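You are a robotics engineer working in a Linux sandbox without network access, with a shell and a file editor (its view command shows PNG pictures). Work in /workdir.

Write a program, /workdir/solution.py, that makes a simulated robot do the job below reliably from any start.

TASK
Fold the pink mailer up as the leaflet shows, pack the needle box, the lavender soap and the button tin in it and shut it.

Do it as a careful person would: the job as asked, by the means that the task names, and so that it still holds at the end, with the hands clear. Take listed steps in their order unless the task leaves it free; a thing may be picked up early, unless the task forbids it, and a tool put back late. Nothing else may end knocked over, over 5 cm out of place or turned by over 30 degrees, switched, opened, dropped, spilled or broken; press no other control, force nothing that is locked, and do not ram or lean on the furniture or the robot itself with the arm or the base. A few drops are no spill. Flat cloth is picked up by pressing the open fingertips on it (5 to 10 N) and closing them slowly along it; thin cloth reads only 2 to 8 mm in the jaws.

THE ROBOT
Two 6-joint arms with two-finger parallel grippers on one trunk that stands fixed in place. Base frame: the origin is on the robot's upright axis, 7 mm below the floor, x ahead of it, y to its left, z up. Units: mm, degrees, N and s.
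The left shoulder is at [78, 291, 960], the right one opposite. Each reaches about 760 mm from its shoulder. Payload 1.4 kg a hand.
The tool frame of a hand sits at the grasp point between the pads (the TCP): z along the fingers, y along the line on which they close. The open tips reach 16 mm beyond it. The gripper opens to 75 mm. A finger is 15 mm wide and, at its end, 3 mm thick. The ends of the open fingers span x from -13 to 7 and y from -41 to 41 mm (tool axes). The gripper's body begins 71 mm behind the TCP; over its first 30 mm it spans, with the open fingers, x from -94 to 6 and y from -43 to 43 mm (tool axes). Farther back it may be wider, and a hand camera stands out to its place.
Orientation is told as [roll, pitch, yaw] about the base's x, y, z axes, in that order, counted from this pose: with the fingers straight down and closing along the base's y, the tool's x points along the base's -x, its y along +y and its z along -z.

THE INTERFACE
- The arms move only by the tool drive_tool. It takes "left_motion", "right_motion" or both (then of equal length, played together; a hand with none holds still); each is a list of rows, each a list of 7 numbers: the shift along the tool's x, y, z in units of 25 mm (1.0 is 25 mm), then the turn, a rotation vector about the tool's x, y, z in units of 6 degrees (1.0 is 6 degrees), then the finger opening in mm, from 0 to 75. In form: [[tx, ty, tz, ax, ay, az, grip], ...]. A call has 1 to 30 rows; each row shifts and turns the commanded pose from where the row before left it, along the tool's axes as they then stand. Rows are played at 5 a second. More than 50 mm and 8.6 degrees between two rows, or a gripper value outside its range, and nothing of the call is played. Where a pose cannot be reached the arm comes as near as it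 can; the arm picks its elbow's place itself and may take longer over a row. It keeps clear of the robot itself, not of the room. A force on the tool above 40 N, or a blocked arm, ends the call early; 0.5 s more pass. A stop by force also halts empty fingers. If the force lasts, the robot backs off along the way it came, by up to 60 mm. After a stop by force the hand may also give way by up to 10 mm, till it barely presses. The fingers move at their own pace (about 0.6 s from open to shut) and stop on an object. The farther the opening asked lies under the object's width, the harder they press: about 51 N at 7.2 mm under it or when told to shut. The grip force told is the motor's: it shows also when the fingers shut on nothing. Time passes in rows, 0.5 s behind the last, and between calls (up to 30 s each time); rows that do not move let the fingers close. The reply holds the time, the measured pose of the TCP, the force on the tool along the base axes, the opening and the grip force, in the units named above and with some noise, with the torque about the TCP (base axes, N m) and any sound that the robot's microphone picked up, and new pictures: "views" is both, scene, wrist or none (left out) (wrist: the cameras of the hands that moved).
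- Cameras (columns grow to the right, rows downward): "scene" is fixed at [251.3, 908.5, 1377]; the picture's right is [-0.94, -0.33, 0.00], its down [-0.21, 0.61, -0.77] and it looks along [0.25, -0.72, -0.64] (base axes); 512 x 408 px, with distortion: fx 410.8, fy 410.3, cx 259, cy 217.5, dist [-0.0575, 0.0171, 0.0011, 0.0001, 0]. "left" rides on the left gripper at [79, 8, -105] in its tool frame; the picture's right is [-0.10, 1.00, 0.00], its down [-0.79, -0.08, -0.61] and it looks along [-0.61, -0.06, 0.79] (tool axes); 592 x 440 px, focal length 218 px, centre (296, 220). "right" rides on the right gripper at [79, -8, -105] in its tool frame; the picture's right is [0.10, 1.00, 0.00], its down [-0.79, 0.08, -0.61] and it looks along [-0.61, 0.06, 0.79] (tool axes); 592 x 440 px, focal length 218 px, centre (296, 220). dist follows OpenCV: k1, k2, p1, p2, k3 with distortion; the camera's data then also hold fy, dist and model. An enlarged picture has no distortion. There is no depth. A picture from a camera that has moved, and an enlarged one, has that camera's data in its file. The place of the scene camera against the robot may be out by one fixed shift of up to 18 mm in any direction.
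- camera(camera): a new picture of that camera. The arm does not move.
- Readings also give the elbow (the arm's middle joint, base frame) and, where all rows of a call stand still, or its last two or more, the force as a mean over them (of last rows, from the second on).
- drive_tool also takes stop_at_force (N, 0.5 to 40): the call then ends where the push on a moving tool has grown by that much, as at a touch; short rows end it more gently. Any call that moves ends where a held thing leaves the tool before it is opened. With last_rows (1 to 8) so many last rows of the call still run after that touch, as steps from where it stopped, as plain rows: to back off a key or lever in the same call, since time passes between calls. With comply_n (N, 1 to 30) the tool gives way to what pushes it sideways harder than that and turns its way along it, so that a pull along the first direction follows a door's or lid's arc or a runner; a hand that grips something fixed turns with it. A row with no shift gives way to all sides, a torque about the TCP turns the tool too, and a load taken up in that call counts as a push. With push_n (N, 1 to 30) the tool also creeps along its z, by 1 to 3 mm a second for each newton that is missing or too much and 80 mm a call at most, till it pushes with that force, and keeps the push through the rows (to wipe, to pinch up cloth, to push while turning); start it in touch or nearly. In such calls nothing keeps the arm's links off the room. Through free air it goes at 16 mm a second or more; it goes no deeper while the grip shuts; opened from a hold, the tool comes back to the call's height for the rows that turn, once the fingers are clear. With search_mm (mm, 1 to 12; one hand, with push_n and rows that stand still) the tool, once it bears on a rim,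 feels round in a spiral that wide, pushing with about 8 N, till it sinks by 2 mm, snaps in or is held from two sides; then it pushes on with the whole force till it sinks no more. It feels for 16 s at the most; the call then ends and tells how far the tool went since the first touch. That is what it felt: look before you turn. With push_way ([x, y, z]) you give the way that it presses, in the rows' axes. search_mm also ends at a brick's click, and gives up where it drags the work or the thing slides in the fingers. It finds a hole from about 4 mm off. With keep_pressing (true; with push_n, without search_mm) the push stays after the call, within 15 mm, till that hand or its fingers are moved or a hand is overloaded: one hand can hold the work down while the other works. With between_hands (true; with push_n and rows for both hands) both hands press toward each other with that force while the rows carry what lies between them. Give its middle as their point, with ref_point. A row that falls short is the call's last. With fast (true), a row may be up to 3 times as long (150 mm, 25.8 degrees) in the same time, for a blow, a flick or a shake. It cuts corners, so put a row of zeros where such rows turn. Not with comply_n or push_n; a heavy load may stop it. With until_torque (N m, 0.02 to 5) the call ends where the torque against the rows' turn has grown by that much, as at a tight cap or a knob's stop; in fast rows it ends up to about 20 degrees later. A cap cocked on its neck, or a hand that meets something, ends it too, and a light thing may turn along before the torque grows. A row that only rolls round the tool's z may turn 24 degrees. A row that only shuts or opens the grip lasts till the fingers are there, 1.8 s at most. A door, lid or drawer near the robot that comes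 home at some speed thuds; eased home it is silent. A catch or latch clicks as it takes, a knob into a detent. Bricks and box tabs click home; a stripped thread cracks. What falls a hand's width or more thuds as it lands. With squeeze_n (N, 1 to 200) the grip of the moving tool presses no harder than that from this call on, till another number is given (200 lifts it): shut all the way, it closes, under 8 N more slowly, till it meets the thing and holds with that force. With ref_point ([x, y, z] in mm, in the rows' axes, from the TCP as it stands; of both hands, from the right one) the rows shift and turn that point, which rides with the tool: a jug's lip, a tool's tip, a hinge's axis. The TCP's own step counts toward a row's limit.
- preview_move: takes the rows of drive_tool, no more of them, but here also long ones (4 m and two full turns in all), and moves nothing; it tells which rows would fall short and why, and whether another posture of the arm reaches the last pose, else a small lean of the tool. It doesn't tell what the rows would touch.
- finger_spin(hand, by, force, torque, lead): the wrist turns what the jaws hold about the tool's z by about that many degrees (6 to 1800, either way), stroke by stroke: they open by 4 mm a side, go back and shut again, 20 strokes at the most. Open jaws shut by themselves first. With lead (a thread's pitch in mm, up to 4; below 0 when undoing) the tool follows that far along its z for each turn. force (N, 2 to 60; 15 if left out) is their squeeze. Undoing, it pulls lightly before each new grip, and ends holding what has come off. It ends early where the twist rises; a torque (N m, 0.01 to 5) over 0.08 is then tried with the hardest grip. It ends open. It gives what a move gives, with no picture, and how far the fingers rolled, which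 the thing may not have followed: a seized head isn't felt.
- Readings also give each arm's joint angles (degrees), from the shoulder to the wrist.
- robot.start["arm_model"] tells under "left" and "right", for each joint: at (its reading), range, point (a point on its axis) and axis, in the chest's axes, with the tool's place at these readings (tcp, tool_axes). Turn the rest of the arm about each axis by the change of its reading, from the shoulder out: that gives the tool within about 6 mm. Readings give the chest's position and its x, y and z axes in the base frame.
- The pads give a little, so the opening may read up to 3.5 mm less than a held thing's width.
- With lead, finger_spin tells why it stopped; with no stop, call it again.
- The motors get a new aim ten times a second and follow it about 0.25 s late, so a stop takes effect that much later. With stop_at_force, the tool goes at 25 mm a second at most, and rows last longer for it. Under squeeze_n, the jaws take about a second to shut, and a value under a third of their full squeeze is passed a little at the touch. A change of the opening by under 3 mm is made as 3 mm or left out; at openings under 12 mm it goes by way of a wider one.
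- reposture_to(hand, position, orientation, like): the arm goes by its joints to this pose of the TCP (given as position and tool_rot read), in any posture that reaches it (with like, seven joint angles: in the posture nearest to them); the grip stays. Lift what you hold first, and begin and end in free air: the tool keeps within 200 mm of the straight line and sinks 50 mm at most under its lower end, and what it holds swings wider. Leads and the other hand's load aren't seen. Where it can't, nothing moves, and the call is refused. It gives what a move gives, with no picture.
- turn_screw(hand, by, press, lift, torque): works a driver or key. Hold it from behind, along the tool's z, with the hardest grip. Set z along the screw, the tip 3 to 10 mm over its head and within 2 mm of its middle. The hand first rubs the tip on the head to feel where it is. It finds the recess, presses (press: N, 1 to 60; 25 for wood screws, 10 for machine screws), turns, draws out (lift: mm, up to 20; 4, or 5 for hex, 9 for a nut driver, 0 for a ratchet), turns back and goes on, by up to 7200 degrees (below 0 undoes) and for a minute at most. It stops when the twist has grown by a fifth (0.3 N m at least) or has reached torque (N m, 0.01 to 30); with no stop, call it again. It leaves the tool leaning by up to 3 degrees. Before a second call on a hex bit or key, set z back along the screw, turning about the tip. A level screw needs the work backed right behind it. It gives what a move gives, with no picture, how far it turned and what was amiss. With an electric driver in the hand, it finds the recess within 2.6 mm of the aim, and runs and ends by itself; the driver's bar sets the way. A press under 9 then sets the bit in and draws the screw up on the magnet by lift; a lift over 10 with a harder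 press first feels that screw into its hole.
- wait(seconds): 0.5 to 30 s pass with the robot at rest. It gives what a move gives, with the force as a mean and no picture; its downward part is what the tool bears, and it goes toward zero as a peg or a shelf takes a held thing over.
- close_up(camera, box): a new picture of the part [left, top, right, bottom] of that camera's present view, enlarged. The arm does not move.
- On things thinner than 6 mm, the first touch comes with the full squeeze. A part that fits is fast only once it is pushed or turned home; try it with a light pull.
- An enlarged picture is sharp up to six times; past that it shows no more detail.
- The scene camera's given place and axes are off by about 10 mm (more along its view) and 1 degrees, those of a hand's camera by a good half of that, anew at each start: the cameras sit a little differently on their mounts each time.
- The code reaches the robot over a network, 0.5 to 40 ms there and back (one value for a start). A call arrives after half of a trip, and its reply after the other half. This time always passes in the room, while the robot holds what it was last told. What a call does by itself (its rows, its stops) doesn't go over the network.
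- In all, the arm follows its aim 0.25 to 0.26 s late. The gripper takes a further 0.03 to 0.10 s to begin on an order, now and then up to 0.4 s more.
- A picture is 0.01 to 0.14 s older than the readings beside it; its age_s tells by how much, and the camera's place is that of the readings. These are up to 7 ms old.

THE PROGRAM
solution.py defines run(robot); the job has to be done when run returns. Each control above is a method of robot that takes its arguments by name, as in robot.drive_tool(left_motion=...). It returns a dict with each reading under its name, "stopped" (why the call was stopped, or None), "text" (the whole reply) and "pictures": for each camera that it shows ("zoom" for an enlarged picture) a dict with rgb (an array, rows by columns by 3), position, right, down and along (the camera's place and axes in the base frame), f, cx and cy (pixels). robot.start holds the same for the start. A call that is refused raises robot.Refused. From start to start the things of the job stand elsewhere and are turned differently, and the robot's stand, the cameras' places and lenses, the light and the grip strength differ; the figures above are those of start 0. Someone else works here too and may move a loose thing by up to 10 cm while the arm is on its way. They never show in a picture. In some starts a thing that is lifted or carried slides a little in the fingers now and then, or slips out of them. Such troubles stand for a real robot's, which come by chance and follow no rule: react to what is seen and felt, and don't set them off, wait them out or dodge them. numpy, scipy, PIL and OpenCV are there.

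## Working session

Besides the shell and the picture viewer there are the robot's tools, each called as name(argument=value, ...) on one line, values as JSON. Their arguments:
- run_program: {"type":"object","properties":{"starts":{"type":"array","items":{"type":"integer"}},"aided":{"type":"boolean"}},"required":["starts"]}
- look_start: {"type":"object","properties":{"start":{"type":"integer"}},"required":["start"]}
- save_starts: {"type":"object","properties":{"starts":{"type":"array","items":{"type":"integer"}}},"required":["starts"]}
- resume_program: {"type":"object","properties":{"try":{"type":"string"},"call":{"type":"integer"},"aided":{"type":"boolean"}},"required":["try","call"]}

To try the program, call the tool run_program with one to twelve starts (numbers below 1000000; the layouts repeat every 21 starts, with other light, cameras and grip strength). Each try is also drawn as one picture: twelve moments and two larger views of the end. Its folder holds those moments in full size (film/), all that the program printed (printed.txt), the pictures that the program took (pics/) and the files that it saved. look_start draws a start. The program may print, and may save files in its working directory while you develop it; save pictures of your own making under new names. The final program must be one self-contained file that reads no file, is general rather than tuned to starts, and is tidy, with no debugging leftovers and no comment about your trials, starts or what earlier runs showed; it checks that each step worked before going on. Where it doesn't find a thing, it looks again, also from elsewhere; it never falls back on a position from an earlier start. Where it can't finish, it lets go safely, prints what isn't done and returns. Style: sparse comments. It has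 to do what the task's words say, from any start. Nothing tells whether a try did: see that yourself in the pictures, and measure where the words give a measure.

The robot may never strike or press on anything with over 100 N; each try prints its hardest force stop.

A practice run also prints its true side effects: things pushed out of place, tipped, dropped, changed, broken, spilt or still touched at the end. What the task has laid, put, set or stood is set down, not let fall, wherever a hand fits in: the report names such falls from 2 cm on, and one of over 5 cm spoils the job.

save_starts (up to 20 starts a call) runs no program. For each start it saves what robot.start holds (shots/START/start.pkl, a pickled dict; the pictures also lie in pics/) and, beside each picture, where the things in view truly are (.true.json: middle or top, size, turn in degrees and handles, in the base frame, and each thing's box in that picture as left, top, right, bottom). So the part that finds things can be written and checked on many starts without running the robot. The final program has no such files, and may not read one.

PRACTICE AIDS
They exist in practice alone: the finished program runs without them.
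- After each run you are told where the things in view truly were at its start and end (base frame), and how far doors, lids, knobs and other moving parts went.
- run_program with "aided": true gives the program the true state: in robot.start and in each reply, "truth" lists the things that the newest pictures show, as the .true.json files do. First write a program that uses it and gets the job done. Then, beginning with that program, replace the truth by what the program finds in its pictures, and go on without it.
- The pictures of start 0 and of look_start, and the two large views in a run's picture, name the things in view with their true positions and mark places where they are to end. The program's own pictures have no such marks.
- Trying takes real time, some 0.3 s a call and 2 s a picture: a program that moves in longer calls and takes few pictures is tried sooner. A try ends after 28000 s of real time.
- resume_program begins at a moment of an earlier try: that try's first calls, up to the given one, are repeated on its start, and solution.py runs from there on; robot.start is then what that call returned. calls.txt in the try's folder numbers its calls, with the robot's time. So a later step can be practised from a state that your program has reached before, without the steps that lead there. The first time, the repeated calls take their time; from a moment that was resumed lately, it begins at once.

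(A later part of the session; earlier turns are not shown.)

```bash
cd /workdir && cat src/70_job.py
```

```text
# ---------------------------------------------------------------- the job

FLOOR_SPOTS = [(0, 0), (45, 0), (-45, 0), (0, -35), (70, -35), (-70, -35)]
SQUARE = vec(400, 20, -85)  # a pose in which most steps are in easy reach


def crosswise(mailer):
    """A pose in which the lid is in easy reach, too."""
    return vec(390, 80, -30) if cos(mailer.yaw) > -0.2 else vec(390, 80, -150)


def angles(start, end, step=18):
    return np.linspace(start, end, int(abs(end - start) / step) + 2)


def lid_edges():
    return [(('wing', s), (s * 100, 229.4), (s * 0.34, 0.94)) for s in (-1, 1)]


def far_pins(mailer, side):
    return pins(mailer, [(-side * u, -5) for u in (50, 65, 25)], 18)


def side_folds(side, values):
    return dict(zip(side_panels(side), values))


class Job(Hands):
    def pry(self, arm, path):
        self.rig.move(arm, path[1], dict(push=-3 * Z, rows=2))
        inward = unit(path[2]['push'] * [1, 1, 0])
        touching = vec(*(path[1]['at'] + 8 * inward)[:2], arm.tip[2])
        self.rig.move(arm, dict(at=touching, step=3), dict(push=path[2]['push'] + inward - 3 * Z, rows=3))
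        self.rig.move(arm, *path[2:-1], dict(rows=5))
        self.note(arm, '.top')  # DEBUG
        self.rig.move(arm, path[-1])

    def shove(self, arm, path, release):
        """Fold a crease as far as a stroke goes, dwell there and ease back by some of its points."""
        self.guide(arm, path[1:] + [dict(path[-1], rows=14)])
        self.rig.move(arm, *[dict(point, push=0 * Z, step=20) for point in path[::-1][:release + 1]])

    def bring_near(self):
        """Push the flat blank to where both hands reach it."""
        for _ in range(3):
            if self.attempt(self.arrange, lid_prying, crosswise(self.mailer), EASY - 6):
                break
        for arm in self.rig.arms:
            self.park(arm)

    def start_lid(self):
        self.pry(*self.prepare(lid_prying, crosswise(self.mailer)))
        self.look({'lid': 16})

    def start_front(self):
        def recipe(mailer):
            shapes = [mailer] + [mailer.tipped(angle).folded({'back': 8}) for angle in angles(0, 55)]
            return ([shoving(shapes, edge, 1, step=20, reach=34) for edge in lid_edges()],
                    pins(mailer, [(u, -108) for u in (30, -30, 70, -70)]))

        self.shove(*self.prepare(recipe, crosswise(self.mailer), 16), 9)
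        self.look({'front': 18})

    def fold_front(self):
        def recipe(mailer):
            shapes = [mailer.folded({'front': angle}) for angle in angles(mailer['front'], 161)]
            return ([shoving(shapes[:-3], ('front', (u, -129.3), (0, -1)), 4) + poking(shapes[-4:], 'front', (u, -114), 4)[2:]
                     for u in (-28, 28)], pins(mailer, [(u, 26) for u in (0, 30, -30)], 27))

        self.shove(*self.prepare(recipe, crosswise(self.mailer), 24), 4)
        self.look({'front': 84})

    def stand_lid(self):
        """Take the lid by its tuck flap and bend it up, so that it stays high enough to be taken by a wing."""
        def recipe(mailer):
            back, lid = mailer['back'], mailer['lid']
            folds = [*np.linspace((lid, max(48 - back - lid, 0)), (117 - back, -15), 6), (117 - back, -15), (64 - back, 0)]
            shapes = [mailer.folded({'lid': lid, 'tuck': tuck}) for lid, tuck in folds]
            return ([leading(shapes, ('tuck', (s * 55, 284), (s * 0.3, 1)), steady=100, ease=45, first=mailer) for s in (-1, 1)],
                    pins(mailer, FLOOR_SPOTS, 24))

        arm, path = self.prepare(recipe, crosswise(self.mailer), 20)
        self.guide(arm, path[1:], squeeze_n=30)
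        self.look({'lid': 50 - self.mailer['back'] / 2, 'tuck': 0})

    def fold_back(self):
        """Take the lid by a wing and press the back wall right down with it, which also bends the lid aside."""
        def recipe(mailer):
            backs = [*np.linspace(mailer['back'], 151, 7), 151, 125, 95]
            slants = np.interp(range(10), [0, 1, 6, 9], [mailer['back'] + mailer['lid'], 76, 66, 58])
            shapes = [mailer.folded(dict(back=back, lid=slant - back, front=62)) for back, slant in zip(backs, slants)]
            strokes = [leading(shapes, (('wing', s), (s * 108, 203), (s * 0.6, 0.8))) for s in (-1, 1)]
            for points in strokes:
                for point, shape, force in zip(points[2:], shapes, (0, 3, 4, 5, 6, 7, 8, 8, 0, 0)):
                    point['push'] = force * shape.on('back', 0, 0)[1][:, 2]
                points[9]['rows'] = 14
            return strokes, pins(shapes[0], [(u, -28) for u in (0, 45, -45)], 27)

        arm, path = self.prepare(recipe, vec(400, 60, -112))
        self.guide(arm, path[1:10], squeeze_n=40)
        self.rig.move(arm, *path[10:])
        self.look({'back': 72, 'lid': -35})

    def fold_ear(self, wall, side):
        """Fold an ear in, or half of the way where one hand does not reach all of it."""
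        def stroke(mailer, end, toll):
            first, *onward = angles(max(mailer[ear] + 5, 26), end, 25)
            folds = [(first, mailer[wall]), *[(angle, 86) for angle in (*onward, end)], (0.82 * end, 88), (0.63 * end, 93)]
            shapes = [mailer.folded(dict(zip((ear, wall), fold))) for fold in folds]
            points = leading(shapes, (ear, (side * 130, v * 100), (side * 0.6, v)), 32, 36, steady=6, ease=50, first=mailer)
            points[-5].update(rows=12, toll=toll)
            return points

        def recipe(mailer):
            spots = [(-side * u, w) for u, w in ((40, 0), (65, 0), (15, 0), (70, 30), (70, -30), (130, 0), (-150, 0))]
            return [stroke(mailer, 146, 0), stroke(mailer, 98, 14)][:1 + (mailer[ear] < 25)], pins(mailer, spots, 20)

        ear, v = (wall + ' ear', side), 1 if wall == 'back' else -1
        arm, path = self.prepare(recipe, SQUARE, 30)
        self.guide(arm, path[1:], squeeze_n=8)
        self.look({ear: 0.86 * path[-1]['shape'][ear], wall: 79 - 5 * v})

    def start_side(self, side):
        def recipe(mailer):
            shapes = [mailer.folded({('top', side): angle}) for angle in (0, 2, 18, 36, 54, 72)]
            return ([prying(shapes, (('inner', side), (side * 251, 0), (side, 0)), 9)],
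                    pins(mailer, [(side * u, -15) for u in (0, 50, -50)], 26))

        self.pry(*self.prepare(recipe, SQUARE, 22))
        self.look({('inner', side): 27})

    def raise_side(self, side):
        def recipe(mailer):
            now = vec(*[mailer[crease] for crease in side_panels(side)[:3]])
            folds = [*np.linspace(now, np.maximum(now, (72, 8, 58)), 5), (77, 10, 76), (78, 10, 92)]
            shapes, inner = [mailer.folded(side_folds(side, values)) for values in folds], ('inner', side)
            return ([shoving(shapes[:4], (inner, (side * 251, -8), (side, 0)), 1.2, reach=34)
                     + poking(shapes[3:], inner, (side * 230, -8), 2)[2:]], far_pins(mailer, side))

        self.shove(*self.prepare(recipe, SQUARE, 14), 4)
        self.look(side_folds(side, (46, 4, 50)))

    def open_side(self, side):
        """Unroll a side that has not caught, so that it clears the ears again."""
        arm, path = self.prepare(lambda mailer: ([unrolling(mailer, side)], far_pins(mailer, side)), SQUARE)
        self.guide(arm, path[1:])
        self.look(side_folds(side, (34, 22, 50)))

    def roll_side(self, side):
        def recipe(mailer):
            points = [straddling(mailer.folded(side_folds(side, values)), side, *more) for values, *more in (
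                ((62, 10, 66), 18, 12, 43, 28, 1), ((76, 10, 72), 21, 2, 44, 32, 2), ((88, 10, 80), 21, 0, 45, 36, 3),
                ((89, 12, 96), 21, 0, 45, 38, 1), ((90, 12, 116), 24, 0, 46, 38, 4), ((90, 13, 121), 36, 0, 56, 38, 4),
                ((90, 15, 123), 50, 0, 68, 38, 3))]
            first = dict(points[0], at=points[0]['at'] + mailer.way(75 * side, 0, -8), shape=mailer, push=0 * Z, touch=[])
            holds = far_pins(mailer, side) if second else [dict(clasp(mailer, 'front', -side), then=clasp(mailer, 'back', -side))]
            return [[first, *points, palming(mailer.folded(side_folds(side, (90, 60, 120))), side, 26)]], holds

        second = self.mailer.rolled(-side)
        arm, path = self.prepare(recipe, vec(410, 40, -88), 26)
        sprung, self.mailer = self.mailer.folded(side_folds(side, (52, 36, 74))), path[4]['shape']
        try:
            self.go_down(arm, *path[1:5])
            self.press_home(arm, path[5:], None if second else -side)
        finally:
            self.mailer = sprung
            self.rig.move(arm, dict(grip=min(arm.width + 10, 75), rows=5), dict(push=0 * Z, rows=3),
                          dict(at=vec(*arm.aim[0][:2], self.table.height + 100), spot=0 * Z, step=15))
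        self.look(path[-1]['shape'].latched())

    def go_down(self, arm, *path, squeeze=7):
        self.rig.move(arm, *path, squeeze_n=squeeze)
        self.note(arm, '.down')  # DEBUG
        if arm.tip[2] > arm.aim[0][2] + 16:
            raise Trouble('an inner wall does not go down')

    def ease(self, wall):
        """Turn the clasped wall back from its stop: there it would stand under the side's top."""
        v, (tip, _), (_, axes) = 1 if wall == 'back' else -1, self.holder.aim, self.holder.pose
        crease, back = self.mailer.at(0, v * HALF_DEPTH, 0), turn(self.mailer.way(-v * 5, 0))
        self.rig.move(self.holder, dict(push=-4 * Z, rows=2), dict(at=crease + back @ (tip - crease), axes=back @ axes, rows=3))
        self.note(self.holder, '.ease')  # DEBUG

    def press_tabs(self, arm, palm, squeeze):
        """Slide a side's tabs over their slots with its ridge unloaded, then press it ever harder."""
        clicks = self.rig.clicks
        self.rig.move(arm, dict(at=arm.tip + 7 * Z, push=-2 * Z, rows=4), dict(grip=0, rows=9), squeeze_n=squeeze)
        self.note(arm, '.shut')  # DEBUG
        for force in range(24, 38, 2):
            self.rig.move(arm, dict(palm, push=-force * Z))
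            if self.rig.clicks > clicks or np.linalg.norm(arm.felt) > 35.5:
                break
        self.note(arm, f'.p{force}')  # DEBUG
        if self.rig.clicks == clicks:
            self.rig.move(arm, dict(push=(3 - force) * Z, grip=17, rows=5))

    def press_home(self, arm, path, open_side):
        """Take a side's inner wall down till its tabs click; an open side's ears set the walls upright meanwhile."""
        home, (*descent, palm) = self.rig.clicks + 2, path
        if open_side:
            self.ease('front')
        for before, wall in itertools.pairwise(('front', 'back', 'back', 'front', 'back', 'back')):
            if open_side and wall != before:
                self.mailer = self.mailer.folded({'front': 87, 'back': self.mailer['back'] if descent else 83})
                self.change_hold(clasp(self.mailer, wall, open_side))
            if descent:
                while descent:
                    self.go_down(arm, descent.pop(0))
                self.go_down(arm, dict(palm, push=-18 * Z, grip=arm.grip))
            if self.rig.clicks < home:
                self.rig.move(arm, dict(push=-20 * Z, spot=PALM_EDGE, rows=4), dict(grip=17, rows=7), squeeze_n=25)
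                self.note(arm, '.17')  # DEBUG
                if open_side:
                    self.ease(wall)
                self.press_tabs(arm, palm, 6 if wall != before else 7.5)
            self.rig.move(arm, dict(push=-15 * Z, spot=PALM_EDGE, rows=3), dict(grip=17, rows=6))
            self.note(arm, '.end')  # DEBUG
            if self.rig.clicks >= home:
                return

    def find(self, thing):
        """Look for a thing where it was last, then in the mailer and farther afield."""
        around = [thing.middle + 140 * heading(angle) for angle in (125, -125, 0)]
        for place, slant in (thing.middle, 0.5), (self.mailer.centre, 0.3), *zip(around, (0.5, 0.9, 0.5)):
            if locate(thing, self.watch(place, slant)[:2], 150 + 1.5 * np.linalg.norm(place - thing.middle)):
                return
        raise Trouble(f'the {thing.name} is not to be seen')

    def pick_up(self, arm, thing, over, grasp, *onward):
        """Look at a thing from close above and take it; returns the path from there on."""
        thing.middle, yaw = grasp['at'] + 5 * Z, thing.yaw
        self.snap(arm, 'over')  # DEBUG
        if not locate(thing, [self.rig.view(arm)], 30) or not thing.round and abs(sin(thing.yaw - yaw)) > 0.15:
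            raise Trouble(f'the {thing.name} is not where it was')
        print('  off', (thing.middle - grasp['at'] - 5 * Z).round(), round(thing.yaw - yaw), end=' ')  # DEBUG
        points = [dict(over, options=over['axes'][None], wish=lambda _: 0), dict(grasp, at=thing.middle - 5 * Z), *onward]
        path = self.planner.stroke(arm, points)[1]
        if not path:
            raise Trouble(f'the hand does not reach the {thing.name}')
        self.rig.move(arm, dict(path[1], at=path[1]['at'] + 25 * Z), path[1])
        self.rig.settle(arm)
        self.rig.move(arm, dict(grip=0, rows=7), dict(over, grip=0), squeeze_n=20)
        self.snap(arm, 'held', thing)  # DEBUG
        return path[1:]

    def carry(self, arm, thing, point):
        """Take a thing to a point; if there is no way, it is set down where it has got to."""
        for _ in range(4):
            thing.middle = vec(*arm.tip[:2], self.table.height + 12)
            if abs(arm.width + 1.5 - thing.size[1]) > 5:
                raise Trouble(f'the {thing.name} is not in the fingers')
            if np.linalg.norm(arm.aim[0] - point['at']) < 1:
                return
            arm.load = thing.size[0] / 2 + 8
            with contextlib.suppress(Trouble):
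                self.approach(arm, dict(point, grip=0))
            arm.load = 0
        self.rig.move(arm, dict(at=thing.middle - 8 * Z, step=5), stop_at_force=10)
        raise Trouble(f'there is no way for the {thing.name}')

    def set_down(self, arm, thing, above, down, turned):
        """Set a thing into its slot, as the hand's own camera sees both."""
        self.snap(arm, 'above', thing)  # DEBUG
        view, across = self.rig.view(arm), above['axes'][:, 1]
        thing.middle = due = arm.tip + 5 * turned[:, 2]
        locate(thing, [view], 30, turned)
        slip = np.cross(across, np.cross(thing.middle - due, across))
        drift = fitted([view], self.mailer, [1.5] * len(CREASES)).at(*thing.slot, 0) - self.mailer.at(*thing.slot, 0)
        print('slip', (slip @ self.mailer.axes).round(), 'drift', (drift @ self.mailer.axes).round(), end=' ')  # DEBUG
        down = dict(down, at=down['at'] + (np.clip(drift, -7, 7) - slip) * [1, 1, 0])
        self.rig.move(arm, dict(down, at=0.75 * down['at'] + 0.25 * above['at'], grip=0))
        self.rig.settle(arm)
        self.rig.move(arm, dict(down, grip=0, step=6), dict(rows=2), dict(down, rows=4))
        self.rig.move(arm, dict(at=above['at'], step=14))
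        self.snap(arm, 'after', thing)  # DEBUG
        thing.middle = self.mailer.at(*thing.slot, 10)
        if not outlines_of(thing, self.rig.view(arm), 30):
            raise Trouble(f'the {thing.name} is not seen in the mailer')

    def pack(self, thing):
        def recipe(mailer):
            foot, tilt = mailer.at(*thing.slot, CARD / 2), mailer.way(0, -thing.slot[0] / 3)
            return [carrying(mailer, thing, yaw, foot, mailer.yaw + flip + 90 * (not thing.round), tilt)
                    for yaw in (range(0, 180, 30) if thing.round else [thing.yaw]) for flip in (0, 180)], ()

        self.find(thing)
        if not self.mailer.contains(thing.middle):
            arm, path = self.prepare(recipe, vec(400, -20, -90), 17)
            grasp, above, down = self.pick_up(arm, thing, *path)
            self.carry(arm, thing, above)
            self.set_down(arm, thing, above, down, above['axes'] @ grasp['axes'].T)
        thing.packed = True
        self.look()

    def fold_tuck(self):
        def recipe(mailer):
            shapes = [mailer.folded({'tuck': angle}) for angle in (*angles(mailer['tuck'], 115, 25), 115, 85)]
            return ([leading(shapes, ('tuck', (s * 64, 286), (s, 0.5)), ease=40) for s in (-1, 1)],
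                    ridge_pins(mailer) + wall_grips(mailer, (-1, 1)))

        arm, path = self.prepare(recipe, vec(430, 40, -105))
        self.guide(arm, path[1:], squeeze_n=50)
        self.look({'tuck': 58})

    def start_wing(self, side):
        def recipe(mailer):
            shapes = [mailer.folded({wing: angle}) for angle in (*angles(mailer[wing], 98, 25), 98, 70)]
            return [leading(shapes, (wing, (side * 134, 197), (side, 0.4)), 36, steady=100, ease=45)], wall_grips(mailer, [-side])

        wing = 'wing', side
        arm, path = self.prepare(recipe, vec(420, 20 + side * 40, -89 - side * 17))
        self.guide(arm, path[1:], squeeze_n=30)
        self.look({wing: 50})

    def fold_wing(self, side):
        arm, path = self.prepare(lambda mailer: ([forking(mailer, side)], wall_grips(mailer, [-side])),
                                 vec(420, 20 + side * 40, -89 - side * 17))
        self.guide(arm, path[1:], squeeze_n=15)
        self.look({('wing', side): 92})

    def raise_lid(self):
        def recipe(mailer):
            shapes = [mailer.folded({'lid': angle}) for angle in angles(mailer['lid'], 22, 14)]
            return [shoving(shapes, ('lid', (s * 87, 222), (s, 0)), 2.5, reach=34) for s in (-1, 1)], ridge_pins(mailer)

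        self.arrange(lambda mailer: lid_tucking(mailer.folded({'lid': 6})), SQUARE, 40)
        self.shove(*self.prepare(recipe, SQUARE, 45), 2)
        self.look({'lid': 6})

    def tuck_in(self):
        arm, path = self.prepare(lid_tucking, SQUARE, HARD)
        self.guide(arm, path[1:-2], squeeze_n=30)
        self.let_go()
        self.guide(arm, path[-2:])
        self.rig.move(arm, dict(push=0 * Z, rows=3), dict(at=arm.aim[0] - 70 * arm.aim[1][:, 2]))
        self.look({'lid': 88, 'tuck': 92})
        if self.mailer['lid'] >= 72:
            self.press_lid()

    def press_lid(self):
        def recipe(mailer):
            shapes = [mailer.folded({'lid': angle, 'tuck': 180 - angle}) for angle in angles(min(mailer['lid'], 85), 90)]
            return [[dict(point, wish=upright, steady=100) for point in poking(shapes, 'lid', (0, 220), 6)]], ()

        arm, path = self.prepare(recipe, SQUARE)
        self.guide(arm, path[1:] + [dict(push=-10 * Z, rows=8)])
        self.rig.move(arm, dict(push=0 * Z, rows=3), path[0])
        self.look({'lid': 91, 'tuck': 89})

    def to_do(self):
        """The steps that the mailer's present state calls for, the most urgent first."""
        mailer = self.mailer
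        if not (mailer.rolled(1) or mailer.rolled(-1)):
            if mailer['back'] < 25 and mailer['back'] + mailer['lid'] < 9:
                yield self.start_lid,
            if mailer['front'] < 11:
                yield self.start_front,
            if mailer['front'] < (74 if mailer['back'] < 25 else 62):
                yield self.fold_front,
            if mailer['back'] < 54:
                yield self.stand_lid if mailer['back'] + mailer['lid'] < 38 else self.fold_back,
        for side, wall in itertools.product((1, -1), ('front', 'back')):
            if mailer[wall + ' ear', side] < 60:
                yield self.fold_ear, wall, side
        for side in 1, -1:
            if sum(mailer[crease] for crease in side_panels(side)[:3]) < 15:
                yield self.start_side, side
            if not mailer.rolled(side):
                if mailer['top', side] + mailer['inner', side] > 95:
                    yield self.open_side, side
                yield self.raise_side if mailer['outer', side] < 28 else self.roll_side, side
        for thing in self.table.things:
            if not thing.packed:
                yield self.pack, thing
        if mailer['tuck'] < 42:
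            yield self.fold_tuck,
        for side in 1, -1:
            if mailer['wing', side] < 80:
                yield self.start_wing if mailer['wing', side] < 35 else self.fold_wing, side
        if mailer['lid'] < 88:
            yield self.raise_lid if mailer['lid'] < -8 else self.tuck_in if mailer['lid'] < 72 else self.press_lid,

    def undone(self):
        return (['folding the mailer up'] * (not (self.mailer.rolled(1) and self.mailer.rolled(-1)))
                + [f'packing the {thing.name}' for thing in self.table.things if not thing.packed] + ['shutting the mailer'])

    def work(self):
        attempts = collections.Counter()
        while task := next(self.to_do(), None):
            self.failures = attempts[task]
            self.planner.caution *= bool(self.failures)
            attempts[task] += 1
            if self.failures > 3:
                raise Trouble(f'{task[0].__name__} keeps failing')
            print('>>', task[0].__name__, *[getattr(x, 'name', x) for x in task[1:]], end=' ')  # DEBUG
            self.attempt(*task)


def lid_prying(mailer):
    shapes = [mailer.folded({'lid': angle}) for angle in (0, 1, 16, 32, 48)]
    return [prying(shapes, ('tuck', (u, 307.5), (0, 1)), 8.5) for u in (-40, 40)], pins(mailer, FLOOR_SPOTS, 26)


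def lid_tucking(mailer):
    lid, tuck = mailer['lid'], mailer['tuck']
    points = [tucking(mailer, max(lid, least), angle, force=force) for least, angle, force in (
        (11, 76, 2), (14, 92, 3), (18, 108, 3), (24, 120, 3), (36, 123, 3), (46, 125, 3), (55, 125, 3), (63, 122, 3))]
    return [[tucking(mailer, lid, tuck, 22), tucking(mailer, lid, tuck), *points,
             *[lowering(mailer, *values) for values in ((64, 14, 68), (78, 8, 75), (90, 8, 75))]]], ridge_pins(mailer)


def set_up(rig, count, blank=None):
    """Survey the place round the flat blank with some pictures from each hand; returns the job."""
    for _ in range(3):
        try:
            return Job(rig, *survey(rig, blank or discover(rig), things_to_pack(), count))
        except Trouble as trouble:
            blank, last = None, trouble
            print('TROUBLE', trouble)  # DEBUG
    raise last


def run(robot):
    rig, job = Rig(robot), None
    try:
        job = set_up(rig, 4)
        job.note_survey()  # DEBUG
        job.bring_near()
        job = set_up(rig, 9, job.mailer)
        job.note_survey()  # DEBUG
        job.work()
        print('The mailer is folded, packed and shut.')
    except (Trouble, robot.Refused) as trouble:
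        print(f'Stopped: {trouble}. Not done:', ', '.join(job.undone()) if job else 'the whole job')
    if job:
        job.finish()
```

```bash
cd /workdir && cat src/55_strokes.py src/60_work.py
```

```text
# ---------------------------------------------------------------- strokes

def thickness(tools, ways, length=13):
    """How far the end of the shut fingers stands out one way, for each attitude."""
    end = HAND[HAND[:, 2] >= -length]
    return (np.einsum('...ij,...i->...j', tools, ways) @ end[:, :3].T + end[:, 3]).max(-1, keepdims=True)


def beyond(values, limit, scale):
    return (np.maximum(values - limit, 0) / scale) ** 2


def rim(shape, edge):
    """A point on a panel's edge, the way out of the panel there and the way in which the panel folds."""
    panel, point, outward = edge
    place, axes = shape.on(panel, *point)
    return place, axes @ unit(vec(*outward, 0)), axes[:, 2]


def behind(shape, edge, force=0, gap=0, reach=13, **more):
    """A stroke's point with the fingertips behind a panel, bearing on its edge or just inside of it."""
    place, outward, normal = rim(shape, edge)

    def slope(tools):
        return np.maximum(np.degrees(np.arctan2(-tools[..., 2] @ normal, -tools[..., 2] @ outward)), 0)

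    def at(tools):
        angle = slope(tools)[..., None]
        face, back = cos(angle) * normal - sin(angle) * outward, cos(angle) * outward + sin(angle) * normal
        tip = place - back * reach - face * (thickness(tools, face, reach) + CARD / 2 + gap)
        sunk = np.maximum(shape.table + 1 + thickness(tools, -Z) - tip[..., 2:], 0)
        return tip + back * sunk / np.maximum(back[..., 2:], 0.3)

    def wish(tools):
        return beyond(slope(tools), 45, 10) + beyond(-tools[..., 0] @ normal, 0.2, 0.12)

    point = dict(at=at, wish=wish, shape=shape, step=10)
    if gap <= 0:
        point.update(push=force * normal, touch=[edge[0], PANELS[edge[0]][0]])
    return dict(point, **more)


def shoving(shapes, edge, force, **more):
    """A stroke that pushes a panel on through some shapes."""
    return [behind(shapes[0], edge, gap=12, **more)] + [
        behind(shape, edge, force * min(i, 1), -8 * (i < 2), **more) for i, shape in enumerate(shapes)]


def poking(shapes, panel, spot, force):
    """A stroke that pushes a panel on through some shapes with the very fingertips."""
    def point(shape, gap, push):
        place, axes = shape.on(panel, *spot)
        way = axes[:, 2] * np.sign(force)
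        return dict(at=lambda tools: place - way * (thickness(tools, way) + CARD / 2 + gap), shape=shape,
                    push=push * way, step=10)

    return [point(shapes[0], 14, 0)] + [point(shape, 1, abs(force) * min(i, 1)) for i, shape in enumerate(shapes)]


def beside(shape, edge, out, up=-CARD / 2, **more):
    """A stroke's point with the upright fingers' flat side toward the edge of a panel."""
    place, outward, _ = rim(shape, edge)
    level = shape.way(*edge[2])
    options = np.vstack([attitude(-Z, np.cross(Z, level * side)) @ spin(Y, np.arange(-30, 31, 5)) for side in (-1, 1)])
    return dict(at=lambda tools: place + 3 * level + out * outward + (up + 7 * abs(tools[..., 2:, 0])) * Z, shape=shape,
                options=options, wish=lambda tools: (tools[..., 2, 0] / 0.25) ** 2, **{'steady': 100, 'step': 12, **more})


def prying(shapes, edge, force):
    """A stroke that presses against the edge of a flat panel and so lifts it."""
    lifting = [beside(shape, edge, 0, -1, push=-force * rim(shape, edge)[1], touch=[edge[0]]) for shape in shapes[1:]]
    return [beside(shapes[0], edge, 14, 22), beside(shapes[0], edge, 8), *lifting, beside(shapes[-1], edge, 15, 0, push=0 * Z)]


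def nudging(shapes, edge):
    """A stroke that pushes the flat blank by an edge through some poses."""
    pushing = [beside(shape, edge, 0, push=-3 * Z - 2 * shape.way(*edge[2]), touch=NAMES, steady=10) for shape in shapes]
    return [beside(shapes[0], edge, 18, 22), beside(shapes[0], edge, 14), *pushing,
            beside(shapes[-1], edge, 8, 4, push=0 * Z, rows=3), beside(shapes[-1], edge, 14, 25)]


def unrolling(shape, side):
    """A stroke in which the upright fingers pass out between the ears and take a side's inner wall along."""
    def point(u, w, force, touch=side_panels(side)[:3]):
        return dict(at=shape.at(side * u, 0, w), shape=shape, push=shape.way(side * force, 0), touch=touch, step=12,
                    wish=lambda tools: (angle_to(tools[..., 2], -Z) / 12) ** 2 + (tools[..., 0] @ shape.way(3, 0)) ** 2)

    return [point(40, 70, 0, ()), point(112, 70, 1), point(155, 48, 2), point(228, 25, 2), point(228, 25, 0), point(150, 150, 0)]


def straddling(shape, side, outside, gap, inside, lean, inward=0):
    """A stroke's point with one fingertip on a side's inner wall and one by its outer wall, some way from the top."""
    v = lean - 13
    near = shape.on(('outer', side), side * (171.4 - outside), v, -CARD / 2 - gap)[0]
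    far, axes = shape.on(('inner', side), side * (178.2 + inside), v, -CARD / 2)
    return dict(at=(near + far) / 2, grip=min(np.linalg.norm(far - near), 75), options=pinching(far - near),
                touch=side_panels(side),
                wish=lambda tools: ((tools[..., 2] @ shape.way(0, 1) - sin(lean)) / 0.2) ** 2,
                shape=shape, push=2.5 * axes[:, 2] - shape.way(side * inward, 0), step=8, rows=2)


def palming(shape, side, force):
    """A stroke's point with the fingers astride a rolled side and the edge of the gripper's body on its ridge."""
    options = np.array([attitude(shape.way(0, sin(lean), -cos(lean)), shape.way(0, -1)) for lean in (38, 42)])
    return dict(at=lambda tools: shape.at(side * 95, -34, HEIGHT + 3) - tools @ PALM_EDGE, options=options,
                shape=shape, touch=side_panels(side),
                hug=True, grip=0, push=-force * Z, step=6, rows=4)


def leading(shapes, edge, opening=40, away=45, steady=900, ease=25, first=None, touch=()):
    """A stroke that pinches a panel some way inside its edge and leads it through some shapes.

    If the mailer has another shape at first, the closing fingers take the panel from there.
    """
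    def point(shape, back=0, actual=None, **more):
        _, outward, normal = rim(shape, edge)
        place, _, across = rim(actual or shape, edge)
        return dict(at=lambda tools: place - back * np.cross(across, np.cross(tools[..., 2], across)),
                    shape=actual or shape, options=pinching(normal),
                    wish=lambda tools: (angle_to(tools[..., 2], -outward) / ease) ** 2,
                    steady=steady, touch=[edge[0], *touch], step=15, **more)

    frames = [shape.on(edge[0], 0, 0)[1] for shape in shapes]
    led = [point(shape, turned=frame @ last.T) for shape, frame, last in zip(shapes[1:], frames[1:], frames)]
    return [point(shapes[0], away, first, grip=opening), point(shapes[0], 0, first), point(shapes[0], grip=0, rows=7),
            *led, point(shapes[-1], grip=opening, rows=4), point(shapes[-1], away)]


def carrying(shape, thing, yaw, foot, last_yaw, tilt=0 * Z):
    """A stroke that takes a thing by its sides, across a yaw, and sets it down turned and perhaps on an edge."""
    def lean(tools, up):
        return (angle_to(tools @ vec(sin(15), 0, cos(15)), -up) / 18) ** 2

    def point(place, across, up, grip, steady=900, **more):
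        return dict(at=place, options=pinching(across, (-8, 0, 8)), shape=shape, grip=grip, steady=steady, step=14,
                    wish=lambda tools: lean(tools, up), touch=['floor', 'front', 'back'], **more)

    def hidden(tools):
        corners = thing.middle + thing.corners[::3 if thing.round else 1] @ thing.axes.T
        return np.any([shape.cast(corner, grasp + 54 * Z + tools @ EYE - corner) < 1 for corner in corners], 0)

    width, grasp = thing.size[1], vec(*thing.middle[:2], shape.table + BOARD + 3)
    across, change = heading(yaw + 90), turn(tilt) @ turn(Z * (last_yaw - yaw))
    foot, up = foot + width / 2 * sin(np.linalg.norm(tilt)) * Z, change @ Z
    return [dict(point(grasp + 54 * Z, across, Z, width + 20), wish=lambda tools: lean(tools, Z) + 18 * hidden(tools)),
            point(grasp, across, Z, width + 20, 25),
            point(foot + 105 * up, change @ across, up, width, 25, turned=change, roll=360),
            point(foot + 4 * up, change @ across, up, width + 7)]


def forking(shape, side):
    """A stroke in which one finger sweeps a wing round onto the lid, and the other then meets it from behind."""
    corner, axes = shape.on('lid', side * 87, 192)
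    outward, normal = side * axes[:, 0], axes[:, 2]

    def point(out, ahead, grip, angle, **more):
        return dict(at=corner + out * outward + (ahead - grip / 2) * normal, grip=grip, options=pinching(normal),
                    shape=shape.folded({('wing', side): angle}), touch=[('wing', side), 'lid'], steady=60, step=10,
                    wish=lambda tools: (angle_to(tools[..., 2], -outward) / 30) ** 2, **more)

    return [point(62, 36, 52, 55), point(20, 39, 52, 70), point(-12, 42, 52, 112),
            point(-34, 28, 38, 142), point(-38, 3, 0, 175, rows=12), point(-38, 30, 40, 140), point(36, 44, 54, 95)]


def tucking(shape, lid, tuck, gap=0, force=0):
    """A stroke's point with one fingertip on the tuck flap and, once that is bent right in, the other on the lid."""
    shape, tilt = shape.folded({'lid': lid, 'tuck': tuck}), max(lid - 28, 0)
    near, (hinge, axes) = shape.on('tuck', 0, 291, -CARD / 2 - gap)[0], shape.on('lid', 0, 129.8, -CARD / 2)
    across = shape.way(0, cos(tilt), sin(tilt))
    grip = min((hinge - near) @ axes[:, 2] / (across @ axes[:, 2]) + 18 * (tuck < 120), 75)
    return dict(at=near + across * grip / 2, grip=grip, options=pinching(across), shape=shape, step=8, steady=6, rows=3,
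                evenly=True, touch=['lid', 'tuck'], push=force * shape.way(0, sin(18 + lid / 2), -cos(18 + lid / 2)),
                wish=lambda tools: (tools[..., 2] @ shape.way(1, 0) / 0.4) ** 2)


def lowering(shape, lid, tilt, grip):
    """A stroke's point with the rear fingertip on the lid and the other one out in front of the mailer."""
    shape, across = shape.folded({'lid': lid, 'tuck': 180 - lid}), shape.way(0, cos(tilt), sin(tilt))
    return dict(tucking(shape, lid, 180 - lid), at=shape.on('lid', 0, 190, -CARD / 2)[0] - across * grip / 2, grip=grip,
                options=pinching(across), push=-4 * Z, touch=['lid', 'tuck', 'front'], alone=True)


def watching(shape, arm, target, slant):
    """A stroke's point from which a hand's camera looks down on a target, at some slant from that hand's side."""
    way = unit(slant * vec(0.55, -0.8 * np.sign(SHOULDER[arm.side][1]), 0) - Z)
    gaze = unit(GAZE + 0.12 * slant * X)
    return dict(at=lambda tools: target - tools @ (EYE + (290 + 70 * slant) * gaze), shape=shape, options=ATTITUDES, grip=38,
                room=30, wish=lambda tools: (angle_to(tools @ gaze, way) / 9) ** 2 + 2 * (1 + tools[..., 0, 0]))


def upright(tools):
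    return (angle_to(tools[..., 2], -Z) / 22) ** 2 + (tools[..., 2, 1] / 0.3) ** 2


def pins(shape, spots, force=14, **more):
    """Holds that press the shut fingertips on some spots of the flat card."""
    return [dict(at=shape.at(*spot, CARD / 2), push=-force * Z, shape=shape, wish=upright, **more) for spot in spots]


def clasp(shape, wall, side, force=14):
    """A hold that takes an ear and turns it down onto the floor, which also stands its wall upright."""
    ear, v = (wall + ' ear', side), 1 if wall == 'back' else -1
    stood, edge, rest = shape.folded({wall: 93, ear: 90}), (ear, (side * 131, v * 102), (0, v)), 93 - shape[wall]
    fingers = shape.way(0, sin(8 + v * rest / 2), -cos(8 + v * rest / 2))
    return dict(leading([stood], edge, steady=0)[1], at=rim(stood, edge)[0], first=rim(shape, edge)[0], grip=24, push=-force * Z,
                askew=shape.way(-v * rest, 0), roll=360, wish=lambda tools: (angle_to(tools[..., 2], fingers) / 20) ** 2)


def wall_grips(shape, sides, force=18):
    """Holds that take a finished side by its ridge and press it down."""
    edges = [(('outer', s), (s * 152, v, 3.4), (s, 0)) for v in (0, -12, -24) for s in sides]
    return [dict(leading([shape], edge, ease=40)[1], at=rim(shape, edge)[0], first=rim(shape, edge)[0], grip=30,
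                 push=-force * Z, touch=side_panels(edge[0][1]))
            for edge in edges]


def ridge_pins(shape, force=22):
    """Holds that lay the shut fingers across a finished side from outside."""
    def slanting(side):
        way = shape.way(-side * sin(50), 0.15, -cos(50))
        return lambda tools: (angle_to(tools[..., 2], way) / 8) ** 2 + (tools[..., 2, 0] / 0.25) ** 2

    return [dict(at=shape.at(s * 92, -22, HEIGHT + 2), push=-force * Z, shape=shape, wish=slanting(s),
                 touch=[*side_panels(s), ('wing', s)]) for s in (-1, 1)]


# ---------------------------------------------------------------- working with both hands

Plan = collections.namedtuple('Plan', 'cost arm path hold', defaults=[None] * 3)
EASY, HARD = 28, 60  # costs of plans
POSES = np.stack(np.meshgrid(range(320, 501, 15), range(-160, 381, 15), range(-220, 31, 5), indexing='ij'), -1)


def apart(poses, others):
    """About how many mm the mailer's rim moves between poses."""
    return np.linalg.norm((poses - others) * [1, 1, 3], axis=-1)


def slides(blank):
    """Edges by which the flat blank can be pushed, each with the poses that it then goes through."""
    middle, gyration, step = vec(0, 61, 0), 147, 12
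    for panel, point, outward in zip(EDGE_PANEL[::2], EDGE_POINT[::2], EDGE_OUTWARD[::2]):
        along = 17 * np.cross(Z, outward)
        free, *flanks = blank.distance(blank.at(*point) + [16 * outward, along - 3 * outward, -along - 3 * outward] @ blank.axes.T)
        for way in spin(Z, vec(-18, 0, 18)) @ -outward if free > 13 and max(flanks) < 0 else ():
            rate = np.degrees(np.cross(point - middle, way)[2] * step / gyration ** 2)
            yaws = blank.yaw + rate * np.arange(1, 17)
            places = blank.at(*middle) + np.cumsum(spin(Z, yaws - rate / 2) @ way * step, 0) - spin(Z, yaws) @ middle
            yield (NAMES[panel], point[:2], outward[:2]), np.vstack([blank.pose, np.c_[places[:, :2], yaws]])


class Hands:
    """Strokes by one hand while the other holds the mailer down."""

    def __init__(self, rig, mailer, table):
        self.rig, self.mailer, self.table = rig, mailer, table
        self.planner = Planner(rig, table)
        self.holder, self.opening, self.failures = None, 0, 0

    def travel(self, arm, q, grip=None):
        """Waypoints to a posture; the other hand steps aside if need be."""
        self.rig.confirm(arm)
        with contextlib.suppress(Trouble):
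            return self.planner.route(arm, q, self.mailer, grip)
        other = self.rig.other(arm)
        if other is not self.holder:
            self.rig.confirm(other)
            self.rig.move(other, *self.planner.route(other, PARKED[other.side], self.mailer))
        return self.planner.route(arm, q, self.mailer, grip)

    def park(self, arm):
        if span(solve(arm.side, *arm.aim)[0], PARKED[arm.side]) > 8:
            self.rig.move(arm, *self.travel(arm, PARKED[arm.side]))

    def make_way(self, arm, path):
        other = self.rig.other(arm)
        if jostling(np.stack(sweep(arm, path), 1), standing(other)).max() > -10:
            self.park(other)

    def take_hold(self, arm, point):
        self.opening, above = point.get('grip', 0), solve(arm.side, *entry(point, point['axes']))[0]
        pinch = [dict(at=point['first'], step=12), dict(grip=0, rows=7), dict(push=point['push'] / 2)] if self.opening else []
        self.rig.move(arm, *self.travel(arm, above, self.opening), *pinch, dict(at=point['at'], axes=point['axes'], step=5),
                      dict(push=point['push'], rows=3), squeeze_n=22)
        self.holder = arm

    def let_go(self):
        if self.holder:
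            arm, self.holder = self.holder, None
            tip, axes = arm.aim
            self.rig.move(arm, dict(push=0 * Z, rows=2), dict(grip=self.opening, rows=1 + self.opening // 10),
                          dict(at=tip + 10 * Z), dict(at=tip + 10 * Z - (12 + 1.5 * self.opening) * axes[:, 2]))

    def best_hold(self, arm, holds, shapes, others, limit):
        best = np.inf, None
        for rank, hold in enumerate(holds):
            points = [{'later': shapes, 'first': each['at'] + 18 * Z, **each} for each in (hold, hold.get('then')) if each]
            cost, path = self.planner.stroke(arm, points, others, min(limit, best[0]) - rank)
            if path:
                best = cost + rank, path
        return best

    def change_hold(self, hold):
        arm = self.holder
        path = self.best_hold(arm, [hold], (), standing(self.rig.other(arm)), 90)[1]
        if not path:
            raise Trouble('the hands do not reach')
        self.let_go()
        self.take_hold(arm, path[0])

    def plan(self, strokes, holds=(), limit=HARD):
        """Choose one of some strokes, the hand for it and one of some holds for the other hand."""
        stroke, best = self.planner.stroke, Plan(limit)
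        alone = [(*stroke(arm, points, (), limit), points, arm) for points in strokes for arm in self.rig.arms]
        for least, path, points, arm in sorted(alone, key=lambda plan: plan[0]):
            if path and not holds:
                return Plan(least, arm, path)
            other, shapes = self.rig.other(arm), [point['shape'] for point in points if 'alone' not in point][::-2]
            if least + 3 < best.cost:
                more, hold = self.best_hold(other, holds, shapes, sweep(arm, path), best.cost - least)
                best = Plan(least + more, arm, path, hold) if hold else best
            if least + 15 < best.cost:
                tips = [np.tile(point['at'], (2, len(BALL_RADIUS), 1)) for point in path[::-2] if 'alone' not in point]
                more, hold = self.best_hold(other, holds, shapes, tips, best.cost - least)
                if hold:
                    cost, beside = stroke(arm, points, sweep(other, hold), best.cost - more)
                    best = Plan(cost + more, arm, beside, hold) if beside else best
        return best

    def best_pose(self, recipe, usual, limit):
        """Search the free poses round some usual ones for that in which a step is easiest."""
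        odds = np.min([np.linalg.norm((POSES - pose) / [35, 90, 14], axis=-1) + rank
                       for rank, pose in enumerate(np.atleast_2d(usual))], 0)
        poses, odds = POSES[odds < 4.5], odds[odds < 4.5]
        odds[self.table.lack(self.mailer, poses) > 0] = np.inf
        best = None
        for tried in range(30):
            pose = poses[odds.argmin()]
            if odds.min() == np.inf or best is not None and limit < 20 + tried:
                break
            strokes, holds = recipe(self.mailer.moved(*pose))
            plan = self.plan([[dict(point, wary=True) for point in points] for points in strokes], holds, limit)
            best, limit = (pose, plan.cost) if plan.path else (best, limit)
            odds += 1.5 * np.exp(-(((poses - pose) / [25, 50, 10]) ** 2).sum(1))
        print('   best pose', best, round(limit), tried)  # DEBUG
        return best

    def arrange(self, recipe, usual, easy=EASY):
        """Bring the mailer into a pose that suits a step; returns the plan for it.

        The recipe gives the strokes and holds that would do for the mailer in a given pose.
        """
        goal = None
        for attempt in range(9):
            plan = self.plan(*recipe(self.mailer))
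            if plan.cost < easy + 2 * attempt - 10 * self.failures:
                break
            if goal is None or apart(self.mailer.pose, goal) < 15:
                goal = self.best_pose(recipe, usual, plan.cost - 6)
            if goal is None or attempt == 8:
                break
            self.shift(goal)
        print('plan', round(plan.cost), plan.arm and plan.arm.side, end=' ')  # DEBUG
        return plan

    def prepare(self, recipe, usual, easy=EASY):
        """Bring mailer and hands to the beginning of a step; returns the free hand and its path."""
        return self.begin(self.arrange(recipe, usual, easy))

    def begin(self, plan):
        _, arm, path, hold = plan
        if not path:
            raise Trouble('the hands do not reach')
        if hold:
            self.make_way(self.rig.other(arm), hold)
            self.take_hold(self.rig.other(arm), hold[0])
        else:
            self.make_way(arm, path)
        self.approach(arm, path[0])
        return arm, path

    def approach(self, arm, point):
        self.rig.move(arm, *self.travel(arm, point['q'], point.get('grip', 0)), point, squeeze_n=20)
        self.rig.settle(arm, 2.5, 2)

    def guide(self, arm, path, **options):
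        """Go along a path point by point, with as much of each push as the card turns out to take."""
        share = 1
        for point in path:
            push = point.get('push', 0 * Z)
            self.rig.move(arm, dict(point, push=share * push), **options)
            if push.any():
                share = np.clip(0.4 * share + 0.6 * arm.pressing(unit(push)) / np.linalg.norm(push), 0.3, 2)
            self.note(arm, f'g{share:.2f}')  # DEBUG

    def stopover(self, goal):
        """The pose to make for next on a free way to another."""
        start, steps = self.mailer.pose, apart(POSES[:3, :3, :3], POSES[1, 1, 1])
        tight = np.maximum(self.table.lack(self.mailer, np.array([start, goal])), 3).max()
        if self.table.lack(self.mailer, np.linspace(start, goal, 30)).max() <= tight:
            return goal
        toll = 10 * np.maximum(self.table.lack(self.mailer, POSES), 0)
        rest = apart(POSES, goal) ** 2 / 10
        for _ in range(90):
            rest = np.minimum(rest, ndimage.grey_erosion(rest, structure=-steps, mode='nearest') + toll)
        lengths = (apart(POSES, start) + rest + beyond(-POSES[..., 0], -min(goal[0], 375), 5)).ravel()
        likely = np.argsort(lengths)[:800]
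        stops = POSES.reshape(-1, 3)[likely]
        lack = np.maximum(self.table.lack(self.mailer, np.linspace(start, stops, 16)).max(0) - tight, 0)
        return stops[np.argmin(40 * lack + lengths[likely] + 0.5 * rest.ravel()[likely])]

    def nudge(self, goal):
        """The plan for the push that takes the flat blank nearest to a pose."""
        edges, poses = zip(*slides(self.mailer))
        lack = np.maximum(self.table.lack(self.mailer, np.array(poses)), 0)
        left = apart(np.array(poses), goal) + 5 * (np.maximum.accumulate(lack, 1) - lack[:, :1] + lack)
        for _ in range(150):
            which, length = np.unravel_index(left[:, 1:].argmin(), left[:, 1:].shape)
            shapes = [self.mailer.moved(*poses[which][round(i)]) for i in np.linspace(0, length + 1, length // 4 + 2)]
            plan = self.plan([nudging(shapes, edges[which])], limit=EASY)
            if plan.path:
                break
            left[which, max(length - 1, 0):] = np.inf
        return plan

    def tow(self, goal):
        """The plan that leads the mailer toward a pose by its front wall."""
        start, flat = self.mailer.pose, [('front ear', s) for s in (-1, 1) if self.mailer['front ear', s] < 20]
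        for share in (1, 0.6, 0.3):
            shapes = [self.mailer.moved(*pose) for pose in np.linspace(start, start + share * (goal - start), 6)]
            plan = self.plan([leading(shapes, ('front', (u, -103), (0, -1)), 30, touch=flat) for u in (0, -40, 40)])
            if plan.cost < 45:
                break
        return plan

    def shift(self, goal):
        """Slide the mailer toward another pose."""
        plan = (self.tow if self.mailer['front'] > 55 else self.nudge)(self.stopover(goal))
        print('   shift', plan.path and plan.path[-1]['shape'].pose.round(), round(plan.cost), plan.arm and plan.arm.side)  # DEBUG
        arm, path = self.begin(plan)
        self.rig.move(arm, *path[1:-2], dict(rows=2), squeeze_n=30)
        self.note(arm, 'slid')  # DEBUG
        self.rig.move(arm, dict(at=arm.aim[0] + np.clip(arm.aim[0] - arm.tip, -12, 12) * [1, 1, 0], rows=3))
        self.rig.move(arm, *path[-2:])
        self.mailer = path[-1]['shape']
        self.look()

    def watch(self, target, slant=0.9):
        """Let go, and take pictures of a place with all cameras."""
        self.let_go()
        for arm in sorted(self.rig.arms, key=lambda each: -each.tip[2]):
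            path = self.planner.stroke(arm, [watching(self.mailer, arm, target, slant)], standing(self.rig.other(arm)))[1]
            self.rig.move(arm, *self.travel(arm, path[0]['q'] if path else PARKED[arm.side]), dict(grip=75, rows=3))
        scene = View(self.rig.robot.start['pictures']['scene'], self.rig)
        corners = scene.project(target + 230 * np.vstack([np.eye(3), -np.eye(3)]))
        box = np.clip([corners.min(0), corners.max(0)], 0, scene.size).ravel()
        return [*map(self.rig.view, self.rig.arms), self.rig.view(box=box)]

    def look(self, expected=()):
        """See where the mailer is and how its creases stand, some of which should have taken new angles."""
        shapes = [self.mailer.folded(expected), self.mailer] if expected else [self.mailer]
        self.mailer = shapes[0]
        for slant, turns in (0.9, [0]), (0.5, [0, -35, 35]), (0.7, range(-150, 181, 30)):
            spots = [self.mailer.on(name, *PANELS[name][3].mean(0))[0] for name in ('floor', 'floor', 'lid', *expected)]
            views = self.watch(np.mean(spots[:4], 0), slant)
            guesses = [shape.moved(*self.mailer.pose + yaw * Z) for yaw in turns for shape in shapes]
            self.mailer, seen = follow(views, guesses, list(expected))
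            seen = self.see(views, shapes, expected, seen)  # DEBUG
            if seen > 0.33:
                return
        raise Trouble('the mailer is not to be seen')

    def recover(self):
        """Ease both hands off whatever they touch, the holding one last."""
        holder, self.holder = self.holder, None
        for arm in sorted(self.rig.arms, key=lambda each: each is holder):
            with contextlib.suppress(Trouble):
                (tip, axes), grip = arm.pose, min(arm.width + 14, 75) * (arm.width > 1)
                self.rig.move(arm, dict(at=tip, push=0 * Z, spot=0 * Z, grip=grip, rows=4),
                              dict(at=tip + 10 * Z - 45 * axes[:, 2], step=10))

    def attempt(self, step, *arguments):
        """Do a step; after trouble, free the hands and see how things stand."""
        for _ in range(3):
            try:
                return step(*arguments)
            except Trouble as trouble:
                print('TROUBLE', trouble)  # DEBUG
                self.planner.caution += 8 * ('would meet' in str(trouble))
                self.recover()
                step, arguments, last = self.look, (), trouble
        raise last

    def finish(self):
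        for arm in self.rig.arms:
            with contextlib.suppress(Trouble):
                self.let_go()
                self.park(arm)
```

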